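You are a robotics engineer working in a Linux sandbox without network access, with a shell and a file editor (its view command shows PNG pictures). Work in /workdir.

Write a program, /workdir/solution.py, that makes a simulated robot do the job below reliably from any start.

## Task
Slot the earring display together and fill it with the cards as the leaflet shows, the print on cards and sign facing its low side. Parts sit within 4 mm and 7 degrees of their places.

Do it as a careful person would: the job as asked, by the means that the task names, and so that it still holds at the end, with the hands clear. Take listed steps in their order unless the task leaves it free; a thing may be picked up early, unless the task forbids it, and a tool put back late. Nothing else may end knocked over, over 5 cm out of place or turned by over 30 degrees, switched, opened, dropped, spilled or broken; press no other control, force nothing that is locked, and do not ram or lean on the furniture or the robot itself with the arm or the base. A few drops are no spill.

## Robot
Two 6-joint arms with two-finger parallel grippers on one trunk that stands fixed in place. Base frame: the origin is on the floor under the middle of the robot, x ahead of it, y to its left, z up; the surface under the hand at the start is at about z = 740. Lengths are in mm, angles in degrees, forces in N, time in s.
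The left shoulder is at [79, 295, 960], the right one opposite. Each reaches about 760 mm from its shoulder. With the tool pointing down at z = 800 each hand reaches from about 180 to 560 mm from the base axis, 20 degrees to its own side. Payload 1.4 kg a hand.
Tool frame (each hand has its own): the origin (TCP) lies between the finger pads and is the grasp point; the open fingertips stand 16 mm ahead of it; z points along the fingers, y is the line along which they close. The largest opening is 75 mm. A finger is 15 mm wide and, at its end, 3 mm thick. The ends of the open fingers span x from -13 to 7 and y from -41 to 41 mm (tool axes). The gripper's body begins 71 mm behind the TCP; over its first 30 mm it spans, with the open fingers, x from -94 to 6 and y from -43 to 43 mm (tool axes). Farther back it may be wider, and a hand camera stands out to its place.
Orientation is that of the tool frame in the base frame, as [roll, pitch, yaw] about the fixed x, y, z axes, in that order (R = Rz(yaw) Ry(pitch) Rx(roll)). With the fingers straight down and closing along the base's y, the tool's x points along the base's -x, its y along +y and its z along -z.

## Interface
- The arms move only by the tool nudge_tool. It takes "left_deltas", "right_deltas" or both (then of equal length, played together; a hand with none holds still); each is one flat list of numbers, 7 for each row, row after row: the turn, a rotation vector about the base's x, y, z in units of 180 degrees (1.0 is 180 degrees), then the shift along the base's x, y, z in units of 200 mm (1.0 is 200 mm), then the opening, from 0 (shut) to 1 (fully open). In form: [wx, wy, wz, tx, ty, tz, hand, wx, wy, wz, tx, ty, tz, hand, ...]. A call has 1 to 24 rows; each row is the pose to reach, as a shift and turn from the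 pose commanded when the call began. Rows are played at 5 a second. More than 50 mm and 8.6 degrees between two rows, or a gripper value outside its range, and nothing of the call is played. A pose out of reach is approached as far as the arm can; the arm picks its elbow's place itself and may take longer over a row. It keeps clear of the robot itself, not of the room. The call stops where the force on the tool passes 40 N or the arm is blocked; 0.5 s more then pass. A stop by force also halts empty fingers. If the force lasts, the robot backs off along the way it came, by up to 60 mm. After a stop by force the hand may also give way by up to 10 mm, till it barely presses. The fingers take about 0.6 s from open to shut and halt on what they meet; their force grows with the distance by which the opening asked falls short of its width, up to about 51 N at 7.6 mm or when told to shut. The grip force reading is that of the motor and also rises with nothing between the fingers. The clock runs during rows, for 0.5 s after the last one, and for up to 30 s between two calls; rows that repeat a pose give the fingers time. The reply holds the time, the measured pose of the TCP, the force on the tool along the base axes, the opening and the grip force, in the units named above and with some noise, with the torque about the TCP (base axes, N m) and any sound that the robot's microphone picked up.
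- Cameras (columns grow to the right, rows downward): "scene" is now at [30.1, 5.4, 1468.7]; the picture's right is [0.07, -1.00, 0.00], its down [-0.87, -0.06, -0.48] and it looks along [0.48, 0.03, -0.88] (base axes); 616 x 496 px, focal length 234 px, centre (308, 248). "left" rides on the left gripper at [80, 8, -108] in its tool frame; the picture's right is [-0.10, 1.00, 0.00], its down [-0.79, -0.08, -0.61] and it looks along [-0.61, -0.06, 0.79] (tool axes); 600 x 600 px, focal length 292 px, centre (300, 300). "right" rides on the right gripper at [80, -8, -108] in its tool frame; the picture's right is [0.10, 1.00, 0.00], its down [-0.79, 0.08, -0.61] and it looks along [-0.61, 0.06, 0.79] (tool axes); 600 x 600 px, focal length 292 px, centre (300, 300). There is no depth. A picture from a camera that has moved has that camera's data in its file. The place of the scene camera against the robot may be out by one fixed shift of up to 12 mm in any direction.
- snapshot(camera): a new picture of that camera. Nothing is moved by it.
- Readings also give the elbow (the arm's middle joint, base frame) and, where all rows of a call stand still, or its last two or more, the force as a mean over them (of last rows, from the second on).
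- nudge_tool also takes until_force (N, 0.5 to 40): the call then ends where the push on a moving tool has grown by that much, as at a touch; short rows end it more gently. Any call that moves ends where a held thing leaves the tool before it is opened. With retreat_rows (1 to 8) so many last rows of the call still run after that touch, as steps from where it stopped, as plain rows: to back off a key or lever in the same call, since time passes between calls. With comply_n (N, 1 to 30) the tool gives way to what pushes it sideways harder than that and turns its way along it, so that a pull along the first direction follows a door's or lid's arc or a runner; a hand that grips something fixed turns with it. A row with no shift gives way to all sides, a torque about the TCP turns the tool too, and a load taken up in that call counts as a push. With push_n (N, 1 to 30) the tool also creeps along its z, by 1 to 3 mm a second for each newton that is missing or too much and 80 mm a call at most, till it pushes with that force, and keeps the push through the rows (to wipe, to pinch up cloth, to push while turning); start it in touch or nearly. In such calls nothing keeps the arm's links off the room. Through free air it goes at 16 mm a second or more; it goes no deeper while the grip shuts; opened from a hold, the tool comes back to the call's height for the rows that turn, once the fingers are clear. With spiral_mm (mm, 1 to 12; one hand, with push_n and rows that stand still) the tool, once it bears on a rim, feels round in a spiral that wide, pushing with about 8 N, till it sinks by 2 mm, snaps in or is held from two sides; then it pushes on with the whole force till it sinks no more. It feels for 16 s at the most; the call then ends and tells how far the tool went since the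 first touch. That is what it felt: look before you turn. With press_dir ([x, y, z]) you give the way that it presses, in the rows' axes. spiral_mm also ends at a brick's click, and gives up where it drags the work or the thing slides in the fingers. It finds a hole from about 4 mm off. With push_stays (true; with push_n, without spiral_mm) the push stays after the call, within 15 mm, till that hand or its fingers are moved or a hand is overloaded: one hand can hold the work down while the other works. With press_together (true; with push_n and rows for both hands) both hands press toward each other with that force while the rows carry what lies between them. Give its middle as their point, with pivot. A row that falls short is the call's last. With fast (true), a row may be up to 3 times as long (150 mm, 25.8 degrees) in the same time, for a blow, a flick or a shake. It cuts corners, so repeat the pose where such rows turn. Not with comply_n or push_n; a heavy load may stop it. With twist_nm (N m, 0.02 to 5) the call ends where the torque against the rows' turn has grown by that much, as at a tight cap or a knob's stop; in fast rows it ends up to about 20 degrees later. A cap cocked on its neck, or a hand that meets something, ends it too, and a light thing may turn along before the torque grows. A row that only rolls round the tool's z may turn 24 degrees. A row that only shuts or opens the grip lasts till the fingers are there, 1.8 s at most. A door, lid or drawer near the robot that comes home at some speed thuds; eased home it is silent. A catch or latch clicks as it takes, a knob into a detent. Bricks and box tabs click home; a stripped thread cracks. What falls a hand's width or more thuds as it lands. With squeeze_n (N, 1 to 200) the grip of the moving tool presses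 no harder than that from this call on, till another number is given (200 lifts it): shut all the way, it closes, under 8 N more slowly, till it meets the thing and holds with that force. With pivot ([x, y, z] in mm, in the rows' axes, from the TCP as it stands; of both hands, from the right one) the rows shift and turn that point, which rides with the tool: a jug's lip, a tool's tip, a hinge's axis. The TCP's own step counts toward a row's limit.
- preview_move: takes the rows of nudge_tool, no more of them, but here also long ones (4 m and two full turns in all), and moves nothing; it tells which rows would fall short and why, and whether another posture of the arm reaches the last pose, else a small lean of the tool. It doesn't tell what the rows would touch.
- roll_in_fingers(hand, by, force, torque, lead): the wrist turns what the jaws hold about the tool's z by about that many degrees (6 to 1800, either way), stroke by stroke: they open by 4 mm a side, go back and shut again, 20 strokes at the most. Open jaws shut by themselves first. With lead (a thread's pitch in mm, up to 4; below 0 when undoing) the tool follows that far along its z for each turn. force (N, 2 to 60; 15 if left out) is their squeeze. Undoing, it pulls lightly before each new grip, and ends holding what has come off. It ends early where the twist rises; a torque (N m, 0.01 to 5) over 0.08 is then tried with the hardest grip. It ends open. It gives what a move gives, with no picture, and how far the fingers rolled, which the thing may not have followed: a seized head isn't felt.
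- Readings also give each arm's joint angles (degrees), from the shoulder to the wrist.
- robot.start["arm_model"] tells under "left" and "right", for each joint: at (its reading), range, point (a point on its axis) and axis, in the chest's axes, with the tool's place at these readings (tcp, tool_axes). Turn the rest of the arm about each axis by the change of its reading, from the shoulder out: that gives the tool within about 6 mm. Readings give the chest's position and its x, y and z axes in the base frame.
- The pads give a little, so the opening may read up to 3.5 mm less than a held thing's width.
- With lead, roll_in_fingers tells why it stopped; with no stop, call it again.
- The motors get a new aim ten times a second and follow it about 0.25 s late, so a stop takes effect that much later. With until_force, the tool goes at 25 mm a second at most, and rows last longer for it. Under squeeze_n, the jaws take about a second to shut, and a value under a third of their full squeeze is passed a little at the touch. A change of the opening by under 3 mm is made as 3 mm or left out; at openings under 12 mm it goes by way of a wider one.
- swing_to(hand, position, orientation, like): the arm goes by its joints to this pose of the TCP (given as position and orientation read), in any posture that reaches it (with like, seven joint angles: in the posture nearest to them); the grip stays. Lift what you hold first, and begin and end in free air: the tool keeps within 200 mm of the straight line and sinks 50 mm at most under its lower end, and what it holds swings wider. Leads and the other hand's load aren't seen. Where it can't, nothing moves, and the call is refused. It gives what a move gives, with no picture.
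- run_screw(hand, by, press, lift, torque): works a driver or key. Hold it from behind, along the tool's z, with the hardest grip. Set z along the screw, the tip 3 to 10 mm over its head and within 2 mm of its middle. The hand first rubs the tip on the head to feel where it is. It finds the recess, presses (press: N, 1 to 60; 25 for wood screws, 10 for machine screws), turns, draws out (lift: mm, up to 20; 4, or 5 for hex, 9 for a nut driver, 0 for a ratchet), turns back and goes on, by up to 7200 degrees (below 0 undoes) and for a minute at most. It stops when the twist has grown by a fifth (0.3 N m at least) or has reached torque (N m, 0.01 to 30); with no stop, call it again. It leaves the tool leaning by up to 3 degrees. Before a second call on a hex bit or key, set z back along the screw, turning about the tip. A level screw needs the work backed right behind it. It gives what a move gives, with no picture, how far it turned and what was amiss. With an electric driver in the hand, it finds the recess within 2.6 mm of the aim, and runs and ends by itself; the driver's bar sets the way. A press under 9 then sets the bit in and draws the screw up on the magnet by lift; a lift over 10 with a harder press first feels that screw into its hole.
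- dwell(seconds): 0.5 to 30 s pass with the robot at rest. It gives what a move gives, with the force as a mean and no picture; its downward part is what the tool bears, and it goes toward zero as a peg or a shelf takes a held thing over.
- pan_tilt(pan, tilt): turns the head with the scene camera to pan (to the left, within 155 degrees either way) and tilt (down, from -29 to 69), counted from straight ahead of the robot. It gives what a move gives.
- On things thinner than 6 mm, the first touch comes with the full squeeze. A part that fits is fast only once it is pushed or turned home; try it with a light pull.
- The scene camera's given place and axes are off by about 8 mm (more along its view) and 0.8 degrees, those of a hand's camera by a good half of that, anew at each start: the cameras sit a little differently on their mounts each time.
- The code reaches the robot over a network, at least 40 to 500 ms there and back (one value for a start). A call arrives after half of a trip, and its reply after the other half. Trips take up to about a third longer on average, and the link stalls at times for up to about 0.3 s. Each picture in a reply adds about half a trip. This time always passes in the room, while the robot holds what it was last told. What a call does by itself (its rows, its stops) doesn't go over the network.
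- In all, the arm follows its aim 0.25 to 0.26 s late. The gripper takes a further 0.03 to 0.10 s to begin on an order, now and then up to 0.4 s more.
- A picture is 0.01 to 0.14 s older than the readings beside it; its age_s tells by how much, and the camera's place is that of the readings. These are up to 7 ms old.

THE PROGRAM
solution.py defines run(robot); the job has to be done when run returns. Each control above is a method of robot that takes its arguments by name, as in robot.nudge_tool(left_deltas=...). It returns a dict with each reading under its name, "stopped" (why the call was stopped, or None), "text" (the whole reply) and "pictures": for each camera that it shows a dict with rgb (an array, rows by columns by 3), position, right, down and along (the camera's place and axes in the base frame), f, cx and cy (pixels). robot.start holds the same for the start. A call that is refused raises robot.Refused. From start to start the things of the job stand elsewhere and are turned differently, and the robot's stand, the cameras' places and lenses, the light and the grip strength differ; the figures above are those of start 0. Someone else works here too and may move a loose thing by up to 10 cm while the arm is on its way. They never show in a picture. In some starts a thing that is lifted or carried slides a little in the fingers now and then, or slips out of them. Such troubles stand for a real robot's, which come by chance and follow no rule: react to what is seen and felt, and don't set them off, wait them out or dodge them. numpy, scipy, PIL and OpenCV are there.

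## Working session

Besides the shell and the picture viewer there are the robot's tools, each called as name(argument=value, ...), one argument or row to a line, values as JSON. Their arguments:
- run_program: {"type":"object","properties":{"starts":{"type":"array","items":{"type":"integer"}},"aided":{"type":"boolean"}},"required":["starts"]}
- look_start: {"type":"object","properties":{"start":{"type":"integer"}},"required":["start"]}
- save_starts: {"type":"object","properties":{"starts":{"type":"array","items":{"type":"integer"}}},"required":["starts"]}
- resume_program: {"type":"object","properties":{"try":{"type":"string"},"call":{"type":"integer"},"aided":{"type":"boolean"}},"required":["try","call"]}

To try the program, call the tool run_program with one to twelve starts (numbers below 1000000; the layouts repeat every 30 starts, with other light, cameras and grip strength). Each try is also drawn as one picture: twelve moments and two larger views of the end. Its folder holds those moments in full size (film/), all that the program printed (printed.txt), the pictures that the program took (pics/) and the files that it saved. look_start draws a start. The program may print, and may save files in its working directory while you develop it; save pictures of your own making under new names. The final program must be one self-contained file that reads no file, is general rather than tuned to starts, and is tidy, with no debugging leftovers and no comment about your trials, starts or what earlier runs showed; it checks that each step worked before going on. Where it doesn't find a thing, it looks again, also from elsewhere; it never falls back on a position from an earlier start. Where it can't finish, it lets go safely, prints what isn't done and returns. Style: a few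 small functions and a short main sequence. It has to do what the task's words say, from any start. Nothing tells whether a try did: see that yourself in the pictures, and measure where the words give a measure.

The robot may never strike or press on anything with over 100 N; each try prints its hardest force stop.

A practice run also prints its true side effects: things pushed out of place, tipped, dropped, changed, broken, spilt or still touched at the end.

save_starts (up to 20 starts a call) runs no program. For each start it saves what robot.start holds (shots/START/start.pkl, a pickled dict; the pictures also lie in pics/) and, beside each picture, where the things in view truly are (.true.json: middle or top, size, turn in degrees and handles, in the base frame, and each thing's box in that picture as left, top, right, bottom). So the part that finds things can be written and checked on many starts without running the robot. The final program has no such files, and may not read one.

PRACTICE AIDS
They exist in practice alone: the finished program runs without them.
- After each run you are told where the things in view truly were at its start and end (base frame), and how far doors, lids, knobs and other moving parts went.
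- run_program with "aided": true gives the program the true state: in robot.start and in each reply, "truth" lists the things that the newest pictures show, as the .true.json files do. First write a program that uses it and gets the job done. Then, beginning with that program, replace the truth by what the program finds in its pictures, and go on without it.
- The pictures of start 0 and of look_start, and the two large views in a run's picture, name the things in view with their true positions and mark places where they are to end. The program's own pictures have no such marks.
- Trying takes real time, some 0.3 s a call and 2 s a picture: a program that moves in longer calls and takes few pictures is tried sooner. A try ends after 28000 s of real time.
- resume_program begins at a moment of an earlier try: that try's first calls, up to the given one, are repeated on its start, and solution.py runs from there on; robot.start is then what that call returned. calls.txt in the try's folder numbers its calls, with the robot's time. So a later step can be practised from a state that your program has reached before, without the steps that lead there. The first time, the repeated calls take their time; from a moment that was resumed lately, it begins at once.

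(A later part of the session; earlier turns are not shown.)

View /workdir/v/a.png

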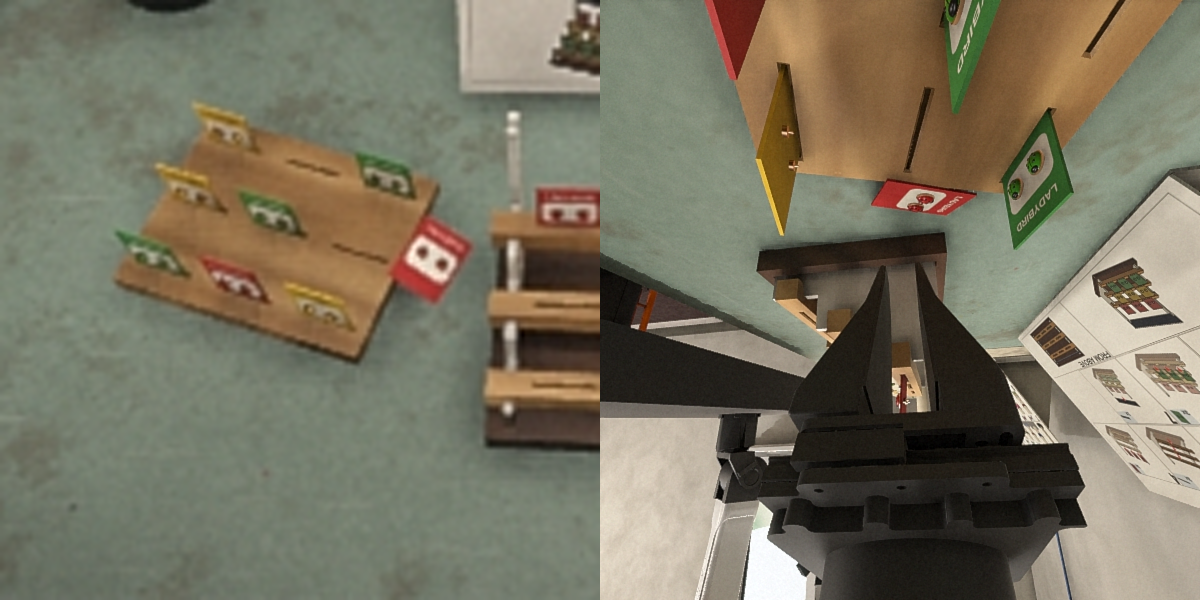

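```bash
cd /workdir && wc -l src/* && cat src/p1*.py src/p2*.py
```

```text
  174 src/p1_geometry.py
  208 src/p2_belief.py
  244 src/p3_vision.py
  115 src/p4_arm.py
  210 src/p5_bench.py
  124 src/p6_survey.py
  361 src/p7_handling.py
  358 src/p8_job.py
 1794 total
"""Slots the earring display together and fills it with its cards.

Every thing is a shape whose place is held in one Kalman filter, together with the errors of the
arms and cameras. Each picture corrects the filter where the shapes' edges are found in it.
Lengths are in mm, angles in degrees.
"""
import itertools
from collections import namedtuple

import cv2
import numpy as np
from numpy.linalg import inv, norm
from scipy.optimize import linear_sum_assignment

RAD = np.pi / 180


class Trouble(Exception):
    """A step that could not be done."""


# ---------------------------------------------------------------- geometry

def pose(x=0.0, y=0.0, z=0.0, rx=0.0, ry=0.0, rz=0.0):
    """4 x 4 pose from a shift and a rotation vector."""
    M = np.eye(4)
    M[:3, :3] = cv2.Rodrigues(np.array([rx, ry, rz], float) * RAD)[0]
    M[:3, 3] = x, y, z
    return M


def unpose(M):
    return np.r_[M[:3, 3], cv2.Rodrigues(M[:3, :3])[0].ravel() / RAD]


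def heading(M):
    return np.arctan2(M[1, 0], M[0, 0]) / RAD


def raised(M, height):
    return pose(z=height) @ M


def level(M):
    """The pose without its lean."""
    return pose(*M[:3, 3], rz=heading(M))


def moved(M, points):
    return points @ M[:3, :3].T + M[:3, 3]


def unit(v):
    return v / np.maximum(norm(v, axis=-1, keepdims=True), 1e-9)


def adjoint(M):
    """Takes a small move in the axes of M to the same move in the axes of its parent."""
    A = np.zeros((6, 6))
    A[:3, :3] = A[3:, 3:] = M[:3, :3]
    A[:3, 3:] = np.cross(M[:3, 3], M[:3, :3].T).T * RAD
    return A


FACES = [(0, 1, 3, 2), (4, 6, 7, 5), (0, 4, 5, 1), (2, 3, 7, 6), (0, 2, 6, 4), (1, 5, 7, 3)]
NOTHING = np.zeros((0, 8, 3))


def block(xs, ys, zs):
    """A solid is the array of its eight corners."""
    return np.array(list(itertools.product(xs, ys, zs)), float)


def taper(low, high):
    """The solid between two rectangles (xs, ys, z)."""
    return np.array([(r[0][i], r[1][j], r[2]) for i in (0, 1) for j in (0, 1) for r in (low, high)], float)


def planes(solids):
    faces = solids[:, FACES]
    middle = faces.mean(2)
    normal = unit(np.cross(faces[:, :, 2] - faces[:, :, 0], faces[:, :, 3] - faces[:, :, 1]))
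    normal *= np.sign((normal * (middle - solids.mean(1)[:, None])).sum(2))[..., None]
    return normal, (normal * middle).sum(2)


def gap(these, those, enough=40.0):
    """A lower bound of the least distance between two sets of solids, below 0 where they overlap."""
    apart = np.maximum(these.min(1)[:, None] - those.max(1), those.min(1) - these.max(1)[:, None]).max(2)
    i, j = np.nonzero(apart < enough)
    best = apart[i, j]
    for solids, k, corners in ((these, i, those[j]), (those, j, these[i])):
        used, k = np.unique(k, return_inverse=True)
        normal, offset = planes(solids[used])
        best = np.maximum(best, ((normal[k] @ corners.transpose(0, 2, 1)).min(2) - offset[k]).max(1))
    return best.min(initial=enough)


def hidden(eye, points, solids):
    """Which points the solids hide from the eye."""
    normal, offset = planes(solids)
    room = (offset - 0.12 - normal @ eye)[..., None]
    rate = normal @ (points - eye).T + 1e-9
    enter = np.where(rate < 0, room / rate, 0).max(1, initial=0)
    leave = np.where(rate > 0, room / rate, 1).min(1, initial=1)
    return (enter < leave).any(0)


# ---------------------------------------------------------------- shapes

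class Shape:
    """Solids, and points on their edges with the edge's direction and its two faces' normals and widths."""

    def __init__(self, solids, edges):
        self.solids = np.array(solids)
        rows = []
        for number, (a, b, first, second, widths) in enumerate(edges):
            a, b = np.array(a, float), np.array(b, float)
            count = int(np.clip(norm(b - a) / 3, 1, 50))
            rows += [np.r_[a + (b - a) * (k + 0.5) / count, unit(b - a), first, second, widths, number]
                     for k in range(count)]
        rows = np.array(rows)
        self.points, self.along = rows[:, :3], rows[:, 3:6]
        self.normals, self.widths, self.edge = rows[:, 6:12].reshape(-1, 2, 3), rows[:, 12:14], rows[:, 14].astype(int)


def board(xs, tops, thickness, bottom=0.0):
    """A board standing in the x-z plane, whose top steps from each x to the next."""
    ys = (-thickness / 2, thickness / 2)
    steps = list(zip(xs, xs[1:], tops))
    outline = np.array([(xs[0], 0, bottom)] + [(x, 0, top) for a, b, top in steps for x in (a, b)] + [(xs[-1], 0, bottom)], float)
    runs = np.roll(outline, -1, 0) - outline
    outward = unit(np.cross(runs, (0, 1, 0)))
    edges = []
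    for k, (a, run) in enumerate(zip(outline, runs)):
        for y in ys:
            edges.append((a + (0, y, 0), a + run + (0, y, 0), (0, np.sign(y), 0), outward[k], (15, thickness)))
        if run @ outward[k - 1] < 0:
            edges.append((a + (0, ys[0], 0), a + (0, ys[1], 0), outward[k - 1], outward[k], (norm(runs[k - 1]), norm(run))))
    shape = Shape([block((a, b), ys, (bottom, top)) for a, b, top in steps], edges)
    shape.size = np.array([xs[-1] - xs[0], thickness, max(tops)])
    return shape


def slab(length, thickness, height, bottom=0.0):
    return board((-length / 2, length / 2), (height,), thickness, bottom)


def jaws(opening):
    """The fingers' solids in the tool frame."""
    tip, knee, root = ((-6.5, 5.5), (0, 2.8), 16), ((-30, 5.5), (0, 7.5), -11), ((-94, 6), (0, 27), -55)
    finger = np.array([taper(knee, tip), taper(root, knee)]) + (0, opening / 2, 0)
    return np.concatenate([finger, finger * (1, -1, 1)])


def fingers(opening):
    """The fingers, with the outline that their own camera sees."""
    outer = np.array([(5.1, 3.1, 14), (5.3, 7.5, -11.2), (5.6, 18.5, -38)]) + (0, opening / 2, 0)
    inner = np.array([(-7.7, 0.1, 14), (-18.7, 0.2, 2.2), (-46.4, 1.85, -30)]) + (0, opening / 2, 0)
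    edges = []
    for side, k in itertools.product((-1, 1), (0, 1)):
        edges.append((*outer[k:k + 2] * (1, side, 1), (1, 0, 0), (0, side, 0), (9, 9)))
        edges.append((*inner[k:k + 2] * (1, side, 1), (0, -side, 0), (-1, 0, 0), (40, 9)))
    return Shape(jaws(opening), edges)


BASE = slab(232, 160, 22, 2)
SIDE = board((-70, -61.3, -42.7, -30, -17.3, 1.3, 14, 26.7, 45.3, 54, 60.2, 63.8, 70),
             (36, 29, 36, 66, 59, 66, 96, 89, 96, 176, 162, 176), 6)
RAIL = slab(228, 18, 18)
CARD = slab(42, 1.5, 58)
SIGN = slab(216, 3, 44)
CARD_HOLDER = slab(194, 156, 16)
SIDE_HOLDER = slab(232, 144, 18.3)


# ---------------------------------------------------------------- what is believed of places

class Belief:
    """Kalman filter over the errors of all places."""

    def __init__(self):
        self.x, self.P = np.zeros(0), np.zeros((0, 0))

    def add(self, sigma):
        index = np.arange(len(sigma)) + len(self.x)
        self.x, self.P = np.pad(self.x, (0, len(sigma))), np.pad(self.P, (0, len(sigma)))
        self.fade(index, 0, sigma)
        return index

    def fade(self, index, keep, sigma):
        """Keep a share of what is known of these errors, and add new doubt."""
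        keep = keep * np.ones(len(index))
        self.x[index] *= keep
        self.P[index] *= keep[:, None]
        self.P[:, index] *= keep
        self.P[index, index] += np.square(sigma)

    def between(self, a, b):
        """The pose of b as seen from a, and how it changes with the errors (in the axes of b)."""
        (A, Ja), (B, Jb) = a.place(), b.place()
        return inv(A) @ B, adjoint(inv(B)) @ (Jb - Ja)

    def spread(self, a, b):
        H = self.between(a, b)[1]
        return H @ self.P @ H.T

    def observe(self, a, b, seen, information, pull=0.0):
        """Take in that b was seen at this pose from a."""
        before = self.x.copy()
        for _ in range(3):
            now, H = self.between(a, b)
            gain = self.P @ H.T @ inv(information @ H @ self.P @ H.T + np.eye(6))
            self.x = before + gain @ (pull + information @ (unpose(inv(now) @ seen) + H @ (self.x - before)))
        self.P = self.P - gain @ information @ H @ self.P
        self.P = (self.P + self.P.T) / 2


class Frame:
    """A place, known roughly against its parent."""

    def __init__(self, belief, parent, local, sigma):
        self.belief, self.parent, self.local = belief, parent, local
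        self.index = belief.add(sigma)

    def put(self, parent, local, sigma):
        self.parent, self.local = parent, local
        self.belief.fade(self.index, 0, sigma)

    def doubt(self, sigma):
        self.belief.fade(self.index, 1, sigma)

    @property
    def seat(self):
        return self.local @ pose(*self.belief.x[self.index])

    @property
    def pose(self):
        return self.parent.pose @ self.seat if self.parent else self.seat

    def place(self):
        M, J = self.parent.place() if self.parent else (np.eye(4), np.zeros((6, len(self.belief.x))))
        M = M @ self.seat
        J[:, self.index] = adjoint(M)
        return M, J


class Thing(Frame):
    def __init__(self, name, shape, colour, parent, local, sigma):
        super().__init__(parent.belief, parent, local, sigma)
        self.name, self.shape, self.colour = name, shape, colour

    @property
    def solids(self):
        return moved(self.pose, self.shape.solids)

    @property
    def bearer(self):
        """The lowest of the things that it stands on, or itself."""
        return self.parent.bearer if isinstance(self.parent, Thing) else self


# ---------------------------------------------------------------- the arms' build

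LINKS = np.array([(0, 0, 0), (20, 0, 0), (0, 0, 264), (-60, 0, 245), (0, 0, 74), (0, 0, 0)], float)
AXES = np.array([(0, 0, 1), (0, 1, 0), (0, 1, 0), (0, 1, 0), (-1, 0, 0), (0, 0, 1)], float)
TOOL = pose(44, 0, 166.3)
LOWEST, HIGHEST = np.array([(-120, -80, 28, -87, -87, -117), (120, 115, 168, 87, 87, 117)], float)
MASSES = ((1, 1.2, (0, 0, 130)), (2, 1.0, (-50, 0, 140)), (3, 0.4, (0, 0, 60)), (5, 0.8, (8, 0, 70)))
PALM = np.array([block((-94, 6), (-30, 30), (-65, -55)), block((-94, 6), (-46, 46), (-92, -65)),
                 block((-78, -10), (-34, 34), (-205, -92)), block((-10, 102), (-22, 22), (-140, -98))])
FOREARM = np.array([block((-100, 20), (-40, 40), (-30, 285))])
WRIST = np.array([block((-40, 40), (-42, 42), (-30, 110))])


def chain(shoulder, q):
    """The poses of the six joints and of the tool."""
    poses = [shoulder]
    for link, axis, angle in zip(LINKS, AXES, q):
        poses.append(poses[-1] @ pose(*link, *(axis * angle)))
    return poses[1:] + [poses[-1] @ TOOL]


def angles(shoulder, tool):
    """The joint angles for a tool pose; out of reach, the elbow's goes on below its limit."""
    wrist = inv(shoulder) @ tool @ inv(TOOL)
    turn = np.arctan2(wrist[1, 3], wrist[0, 3]) / RAD
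    wrist = pose(rz=-turn) @ wrist
    pitch, lean = np.arctan2(wrist[0, 2], wrist[2, 2]) % (2 * np.pi), np.arcsin(np.clip(wrist[1, 2], -1, 1))
    out, up = wrist[0, 3] - LINKS[1, 0] - LINKS[4, 2] * np.sin(pitch), wrist[2, 3] - LINKS[4, 2] * np.cos(pitch)
    upper, lower, reach = LINKS[2, 2], norm(LINKS[3]), np.hypot(out, up)
    bend = np.arccos(np.clip((reach ** 2 - upper ** 2 - lower ** 2) / (2 * upper * lower), -1, 1))
    lift = np.arctan2(out, up) - np.arctan2(lower * np.sin(bend), upper + lower * np.cos(bend))
    bend += np.arctan2(-LINKS[3, 0], LINKS[3, 2]) - max(reach - upper - lower, 0) * RAD
    roll = np.arctan2(wrist[1, 0], wrist[1, 1])
    return np.r_[turn, np.array([lift, bend, pitch - lift - bend, lean, roll]) / RAD]


def weight_torques(poses):
    torque = np.zeros(6)
    for joint, mass, centre in MASSES:
        for k in range(joint + 1):
            lever, axis = moved(poses[joint], np.array(centre)) - poses[k][:3, 3], poses[k][:3, :3] @ AXES[k]
            torque[k] += mass * 0.0098 * (lever[0] * axis[1] - lever[1] * axis[0])
    return torque


def pose_read(reply, name):
    roll, pitch, yaw = reply[name + "_orientation"]
    return pose(*reply[name + "_position"], rz=yaw) @ pose(ry=pitch) @ pose(rx=roll)


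def camera_read(picture):
    M = np.eye(4)
    M[:3] = np.c_[picture["right"], picture["down"], picture["along"], picture["position"]]
    return pose(*unpose(M))


class Linkage:
    """An arm as a place: where its tool truly is, given the joint readings."""
    OFFSET = (0.7, 1.0, 1.0, 2.5, 2.2, 2.5)
    SAG = (0.01, 0.1, 0.15, 0.6, 1.0, 0.5)
    SLACK = np.array([0.1, 0.1, 0.12, 0.2, 0.25, 0.25])

    def __init__(self, belief, name, start):
        self.belief, self.name = belief, name
        self.shoulder = pose(60, 300 if name == "left" else -300, 960)
        self.root = Frame(belief, None, self.shoulder, (12, 10, 6, 0.4, 0.6, 0.1))
        self.offset, self.sag, self.slack = belief.add(self.OFFSET), belief.add(self.SAG), belief.add(self.SLACK)
        self.mount = inv(pose_read(start, name)) @ camera_read(start["pictures"][name])
        self.camera = Frame(belief, self, self.mount, (4, 4, 6, 0.3, 0.3, 0.3))
        self.fingers = Thing("fingers", None, "black", self, np.eye(4), np.full(6, 0.03))
        self.q = np.zeros(6)
        self.read(pose_read(start, name), start[name + "_gripper_width"])

    def read(self, tool, opening=None):
        q = angles(self.shoulder, tool)
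        keep = np.exp(-abs(q - self.q) / 6)
        self.belief.fade(self.slack, keep, self.SLACK * np.sqrt(1 - keep ** 2))
        self.q, self.torque = q, weight_torques(chain(self.shoulder, q))
        if opening is not None:
            self.opening, self.fingers.shape = opening, fingers(opening)

    def error(self, torque):
        x = self.belief.x
        return x[self.offset] + x[self.slack] + x[self.sag] * torque

    @property
    def true_q(self):
        return self.q + self.error(self.torque)

    @property
    def pose(self):
        return chain(self.root.pose, self.true_q)[-1]

    def place(self):
        root, J = self.root.place()
        poses = chain(root, self.true_q)
        twists = np.array([adjoint(M)[:, 3:] @ axis for M, axis in zip(poses, AXES)]).T
        J[:, self.offset] = J[:, self.slack] = twists
        J[:, self.sag] = twists * self.torque
        return poses[-1], J

    def joints(self, tool):
        return angles(self.root.pose, tool)

    def tool(self, q):
        return chain(self.root.pose, q)[-1]

    def misreading(self, q):
        """Takes a place near the tool, as the robot reckons it at these true joint angles, to the true place."""
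        return self.tool(q) @ inv(chain(self.shoulder, q - self.error(self.torque))[-1])

    def leeway(self, q):
        """How far these true joint angles are from the limits."""
        q = q - self.belief.x[self.offset]
        return min(((q - LOWEST) * (1, 1, 0.6, 1, 1, 1)).min(), (HIGHEST - q).min())

    def body(self, q, hand):
        """The solids of the arm at these true joint angles: the hand's, the palm's, the camera, the two links."""
        poses = chain(self.root.pose, q)
        return np.concatenate([moved(poses[6], hand), moved(poses[6], PALM), moved(poses[3], WRIST), moved(poses[2], FOREARM)])
```

```bash
cd /workdir && cat src/p4*.py src/p5*.py
```

```text
# ---------------------------------------------------------------- moving an arm

class Stopped(Trouble):
    """A move that the robot ended early."""


class Arm(Linkage):
    """Moves are given as true joint angles; the aim leads each joint by what its friction holds back."""
    FRICTION = np.array([0.08, 0.6, 0.25, 0.2, 0.15, 0.17])
    STIFFNESS = np.array([80, 80, 80, 10, 10, 10]) * RAD

    def __init__(self, robot, belief, name):
        super().__init__(belief, name, robot.start)
        self.robot, self.held, self.asked, self.claim = robot, None, 75.0, NOTHING
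        self.aim, self.bias = self.q.copy(), np.zeros(6)
        self.rest = np.array([55 * np.sign(self.shoulder[1, 3]), -8, 98, 72, 0, 0])

    @property
    def hand(self):
        """The solids that ride on the tool."""
        solids = jaws(self.opening)
        return np.concatenate([solids, moved(self.held.seat, self.held.shape.solids)]) if self.held else solids

    @property
    def solids(self):
        return self.body(self.true_q, self.hand)

    def play(self, aims):
        for first in range(0, len(aims), 24):
            start, rows = chain(self.shoulder, self.aim)[-1], []
            for self.aim in np.clip(aims[first:first + 24], LOWEST - (0, 0, 7, 0, 0, 0), HIGHEST):
                tool = chain(self.shoulder, self.aim)[-1]
                rows += [*unpose(tool @ inv(start))[3:] / 180, *(tool - start)[:3, 3] / 200, self.asked / 75]
            reply = self.robot.nudge_tool(**{self.name + "_deltas": [float(v) for v in rows]})
            self.read(pose_read(reply, self.name), reply[self.name + "_gripper_width"])
            self.force = np.array(reply[self.name + "_force"])
            if reply["stopped"]:
                self.aim = self.q + self.bias
                raise Stopped(f"the {self.name} arm was stopped: {reply['stopped']}")

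    def steps(self, a, b, size):
        """Joint angles from a to b, so close that no part of the hand goes much farther than size between two."""
        turn = abs(b - a)[[0, 4, 5]].sum() + abs((b - a)[1:4].sum())
        count = int(max(norm((b - a) * (9, 8, 6, 5, 4, 3)) / size, turn / 8)) + 1
        return [a + (b - a) * (k + 1) / count for k in range(count)]

    def aim_for(self, q):
        return q - self.error(weight_torques(chain(self.shoulder, q))) + self.bias

    def learn(self, short):
        """Lead the joints by what they fell short, as far as that shows at the tool."""
        poses = chain(self.shoulder, self.q)
        effect = np.array([adjoint(inv(poses[-1]) @ M)[:, 3:] @ axis for M, axis in zip(poses, AXES)]) * (1, 1, 1, 3, 3, 3)
        self.bias += np.linalg.solve(effect @ effect.T + 4 * np.eye(6), effect @ effect.T @ short)

    def follow(self, way, pace=27.0):
        """Go through these true joint angles in free air."""
        aims, last, lead = [], self.aim, np.clip(self.aim - self.q - self.bias, -self.FRICTION, self.FRICTION)
        for before, q in zip([self.true_q] + way, way):
            lead = np.clip(lead + 8 * (q - before), -self.FRICTION, self.FRICTION)
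            aim = self.aim_for(q) + lead
            aims += self.steps(last, aim, pace)
            last = aim
        if len(aims) > 2:
            aims.insert(-1, (aims[-2] + 2 * aims[-1]) / 3)
        self.play(aims + [last])
        if norm((self.tool(way[-1]) - self.pose)[:3, 3]) > 25:
            self.aim = self.q + self.bias
            raise Stopped(f"the {self.name} arm fell short")
        self.learn(0.5 * (way[-1] - self.true_q))

    def alight(self, tool):
        """Come down to a tool pose with every joint arriving from a fixed side, so that its friction repeats."""
        goal = self.joints(tool)
        down = goal - self.joints(raised(tool, 6))
        sense = np.where(down < -0.02, -1, 1)
        aim = self.aim_for(goal) + sense * self.FRICTION
        back = aim - down - sense * (2 * self.FRICTION + 0.25)
        self.play(self.steps(self.aim, back, 16) + [back, aim - down, aim - down / 2, aim, aim])
        self.learn(0.85 * (goal - self.true_q))

    def hover(self, goal, grip, tolerance, span=0.0):
        """Bring what is or will be in a grip, out to a span along it, to a pose from which it can sink straight down."""
        for attempt in range(8):
            self.alight(goal @ grip)
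            off = abs(unpose(inv(goal) @ self.pose @ inv(grip)))
            off[1] += off[5] * RAD * span
            if (off < np.multiply(tolerance, 1 + attempt / 8)).all():
                return True
        return False

    def pull(self, tool, pace=12.0):
        """Move the aim on by what the tool lacks of a pose, however far it trails."""
        aim = self.aim + self.joints(tool) - self.true_q
        self.play(self.steps(self.aim, aim, pace))

    def press(self, *pushes):
        """Push with forces on points; each push sets in on top of those before it."""
        poses, lead, aims = chain(self.root.pose, self.true_q), np.zeros(6), [self.aim]
        for point, force in pushes:
            torque = np.array([np.cross(point - M[:3, 3], force) @ M[:3, :3] @ axis for M, axis in zip(poses, AXES)])
            lead = lead + torque / 1000 / self.STIFFNESS
            aims += self.steps(aims[-1], self.q + self.bias + lead + np.clip(lead, -self.FRICTION, self.FRICTION), 12)
        self.play(aims[1:] + aims[-1:])
        self.belief.fade(self.slack, 1, self.SLACK / 2)

    def relax(self):
        """Stop pressing on whatever the hand touches."""
        self.play(self.steps(self.aim, self.q + self.bias, 12))

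    def grip(self, opening):
        self.asked = opening
        self.play([self.aim] * 3)


# ---------------------------------------------------------------- the work place

PLATE = np.array([block((-75, 160), (-420, 420), (835, 895))])
SHOULDERS = np.array([block((15, 110), (y - 50, y + 50), (895, 1060)) for y in (-300, 300)])
FREE = 18.0
# how far a thing may shift at a touch: on the table, in the fingers, and in a slot
LYING = np.array([1, 1, 0.003, 0.001, 0.001, 0.4])
PINCHED = np.array([0.6, 0.1, 0.6, 0.2, 0.8, 0.15])
SLID = np.array([8, 0.4, 4, 0.8, 4, 0.6])
SLOTTED = {SIDE: np.array([0.2, 0.15, 0.3, 0.9, 0.2, 0.1]), RAIL: np.array([0.6, 0.2, 0.5, 0.6, 0.25, 0.1]),
           CARD: np.array([0.3, 0.2, 0.3, 1.5, 0.3, 0.4]), SIGN: np.array([0.6, 0.3, 0.3, 1.0, 0.15, 0.15])}


class Bench:
    """The robot, the things that it has found, and the ways between them."""

    def __init__(self, robot):
        self.robot, self.belief, self.random = robot, Belief(), np.random.default_rng(0)
        self.table = Frame(self.belief, None, pose(z=TABLE_Z), (0, 0, 2, 0.1, 0.1, 0))
        self.arms = self.left, self.right = [Arm(robot, self.belief, name) for name in ("left", "right")]
        self.head = Frame(self.belief, None, np.eye(4), (7, 7, 11, 0.6, 0.6, 0.6))
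        self.things, self.free, self.heights = [], None, np.full(CELLS.shape[:2], TABLE_Z)
        self.margin = 40.0
        for arm in self.arms:
            self.belief.observe(self.table, arm, inv(self.table.pose) @ arm.pose, np.diag([0.06, 0.06, 0.06, 0, 0, 0]))
            fit(View(robot.start["pictures"][arm.name], arm.camera), arm.fingers, NOTHING)

    def other(self, arm):
        return self.right if arm is self.left else self.left

    def solids(self, *without):
        standing = [t.solids for t in self.things if t not in without and t.parent not in self.arms]
        return np.concatenate([PLATE] + standing)

    def clearance(self, arm, without=(), extra=NOTHING, alone=False):
        """A function that tells how far the arm, at some joint angles with some hand, is from everything."""
        fixed = np.concatenate([self.solids(*without), extra])
        other = np.concatenate([self.other(arm).solids, self.other(arm).claim])

        def clear(q, hand):
            body = arm.body(q, hand)
            points = np.concatenate([body.reshape(-1, 3), body.mean(1)])
            least = min(gap(body, fixed, 50), gap(body[:-1], SHOULDERS, 50), (points[:, 2] - self.heights[cell_of(points)]).min())
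            if body[:-2, :, 0].min() < PLATE[..., 0].max() + 60:
                least = min(least, gap(body[:-2], moved(arm.misreading(q), PLATE), 50) - 2)
            return least if alone else min(least, gap(body, other, 75) - 25)
        return clear

    # ---- looking

    def view(self, arm=None):
        """A new picture from a hand or from the head."""
        name = arm.name if arm else "scene"
        picture = self.robot.snapshot(camera=name)["pictures"][name]
        if arm:
            arm.read(camera_read(picture) @ inv(arm.mount))
        else:
            self.head.local = camera_read(picture)
        return View(picture, arm.camera if arm else self.head)

    def screens(self, camera, *without):
        bodies = [a.solids[:-3] if a.camera is camera else a.solids for a in self.arms]
        return np.concatenate([self.solids(*without)] + bodies)

    def slack(self, thing):
        return LYING if thing.parent is self.table else PINCHED if thing.parent in self.arms else SLOTTED.get(thing.shape, LYING)

    def touch(self, bearer, hard=1.0):
        """Allow for a thing, and all that stands on it, having shifted a little."""
        for thing in self.things:
            if thing.bearer is bearer:
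                self.belief.fade(thing.index, 1 if thing is bearer else 0.9, self.slack(thing) * (hard if thing is bearer else 1))

    def look(self, view):
        """Fit all things in a picture, the surest and plainest first; gives the share of each that was found."""
        def plain(thing):
            outline = Outline(view, thing.shape, inv(view.camera.pose) @ thing.pose, NOTHING)
            return thing.parent is self.table, len(outline.pixels) * thing.shape.size[1] * (3 if thing.shape is BASE else 1)
        for arm in self.arms:
            if view.camera is arm.camera and arm.opening > 25 and not arm.held:
                fit(view, arm.fingers, NOTHING, 0.6)
        for thing in self.things:
            if thing.parent is self.table:
                thing.doubt(LYING * (0.2 if thing.shape is BASE else 0.5))
        return {thing: fit(view, thing, self.screens(view.camera), loose=SLID if thing.parent in self.arms else 4 * self.slack(thing))
                for thing in sorted(self.things, key=plain, reverse=True) if thing.colour}

    def haze(self, camera, thing, anchors, solids):
        """How unsure a thing would be against the anchors after a picture from this camera pose."""
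        def information(t):
            own = Outline(Lens(), t.shape, inv(camera) @ t.pose, moved(inv(t.pose), solids)).information(0.6)[1]
            back = adjoint(inv(t.pose) @ thing.pose)
            return back.T @ own @ back
        loose = inv(sum(map(information, anchors)) + np.diag([0.3, 0.3, 0.3, 3, 3, 3])) if anchors else np.zeros((6, 6))
        seen = information(thing)
        return inv(inv(np.eye(6) + seen @ loose) @ seen + 0.1 * np.eye(6)).diagonal()

    def viewpoints(self, arm, middle, count):
        """Random joint angles from which the hand's camera sees a point, clear of everything."""
        clear, hand, found = self.clearance(arm), arm.hand, []
        least = (-180, 15, 170, -30, -28, 14) if self.margin == FREE else (-180, 30, 270, -30, -28, 14)
        for turn, slope, far, roll, across, up in self.random.uniform(least, (180, 75, 380, 30, 28, 36), (3000, 6)):
            sight = pose(*middle, rz=turn) @ pose(ry=90 + slope) @ pose(z=-far, rz=90 + roll)
            q = arm.joints(sight @ pose(rx=-up) @ pose(ry=across) @ inv(arm.camera.seat))
            if arm.leeway(q) > 4 and clear(q, hand) > self.margin + 5:
                found.append(q)
                if len(found) == count:
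                    break
        return found

    def watch(self, arm, thing, anchors=(), elsewhere=False):
        """Take the hand's camera to where it sees a thing well, unless it does already."""
        middle, weights = thing.solids.mean((0, 1)), (1, 1, 1, 0.3, 1, 1)
        solids, now = np.concatenate([self.solids(), self.other(arm).solids]), arm.true_q

        def cost(q):
            screens = np.concatenate([solids, arm.body(q, arm.hand)[:-3]])
            way = norm(q - now)
            haze = np.sqrt(self.haze(arm.tool(q) @ arm.camera.seat, thing, anchors, screens) @ weights)
            return haze * (1 + way / 500) * (3 if elsewhere and way < 35 else 1) * (0.7 if way == 0 else 1)
        options = self.viewpoints(arm, middle, 40) + [now] * (not elsewhere)
        for q in sorted(options, key=cost)[:6]:
            way = [] if q is now else self.route(arm, q)
            if way is not None:
                return self.go(arm, way)
        raise Trouble(f"no way to look at the {thing.name}")

    # ---- moving

    def wander(self, arm, q, towards):
        """Joint angles a random step on: up and in towards the shoulder, or part of the way to others."""
        if self.random.random() < 0.5:
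            return q + (towards - q) * self.random.uniform(0, 0.7, 6) + self.random.normal((0, -5, 0, 0, 0, 0), 7)
        tool = arm.tool(q)
        inward = unit((arm.shoulder - tool)[:3, 3] * (1, 1, 0)) * self.random.uniform(-0.1, 1.2)
        return arm.joints(pose(*self.random.uniform(15, 130) * (inward + self.random.normal((0, 0, 1), 0.2))) @ tool)

    def route(self, arm, goal):
        """Joint angles that lead the arm to a goal clear of everything, by a wide margin if it can; or None."""
        clear, hand = self.clearance(arm), arm.hand
        ends = [(arm.tool(q), clear(q, hand)) for q in (arm.true_q, goal)]

        def passable(q):
            here = arm.tool(q)[:3, 3]
            need = min(margin, *(max(room - 3, min(room - 0.5, 3)) + 0.15 * norm(here - tool[:3, 3]) for tool, room in ends))
            return clear(q, hand) >= need

        def joined(a, b):
            dense = arm.steps(a, b, 16)[::-1]
            return all(map(passable, dense[0::4] + dense[2::4] + dense[1::2]))

        def shortened(way):
            far = next((k for k in range(len(way) - 1, 1, -1) if joined(way[0], way[k])), 1)
            return way[far:] if far == len(way) - 1 else [way[far]] + shortened(way[far:])
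        for margin, tries in ((max(self.margin, 32), 150), (self.margin, 900)):
            if joined(arm.true_q, goal):
                return [goal]
            trees = [[arm.true_q]], [[goal]]
            for k in range(tries):
                own, other = trees[k % 2], trees[1 - k % 2]
                branch = own[self.random.integers(len(own))]
                q = self.wander(arm, branch[-1], other[0][0])
                if arm.leeway(q) > 2 and joined(branch[-1], q):
                    own.append(branch + [q])
                    near = min(other, key=lambda b: norm(b[-1] - q))
                    if joined(q, near[-1]):
                        return shortened(near + own[-1][::-1] if k % 2 else own[-1] + near[::-1])
        return None

    def go(self, arm, way):
        if way:
            arm.follow([q for q in way for _ in range(2)][:-1])

    def travel(self, arm, goal, then=()):
        """Go to a goal; the other arm makes way if it would be too near there or at the joint angles that follow."""
        other = self.other(arm)
        crowded = any(gap(arm.body(q, arm.hand), other.solids, 70) < 25 + FREE for q in [goal, *then])
        way = None if crowded else self.route(arm, goal)
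        if way is None and norm(other.true_q - other.rest) > 10:
            self.go(other, self.route(other, other.rest))
            way = self.route(arm, goal)
        if way is None:
            raise Trouble(f"no free way for the {arm.name} arm")
        self.go(arm, way)

    def park(self):
        for arm in self.arms:
            if norm(arm.true_q - arm.rest) > 10:
                self.travel(arm, arm.rest)

    def way_out(self, arm, clear, tool, hand, rise=0.0):
        """Joint angles from a tool pose, first risen upright, out to free air; and the least room on that way."""
        inward = unit((arm.shoulder - tool)[:3, 3] * (1, 1, 0))
        best = None, -99.0
        for direction in unit(np.array([(0, 0, 1), (0, 0, 1) - tool[:3, 2], 0.45 * inward + (0, 0, 1)])):
            way, least = [], 99.0
            for length in range(0, 150, 8):
                way.append(arm.joints(pose(*direction * length) @ raised(tool, rise)))
                room = clear(way[-1], hand)
                least = min(least, arm.leeway(way[-1]), room + max(4 - length / 4, 0))
                if least <= best[1] or least < 0:
                    break
                if room > FREE - length / 16 and length >= 16:
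                    best = way, least
                    break
            if best[1] > 5:
                break
        return best
```

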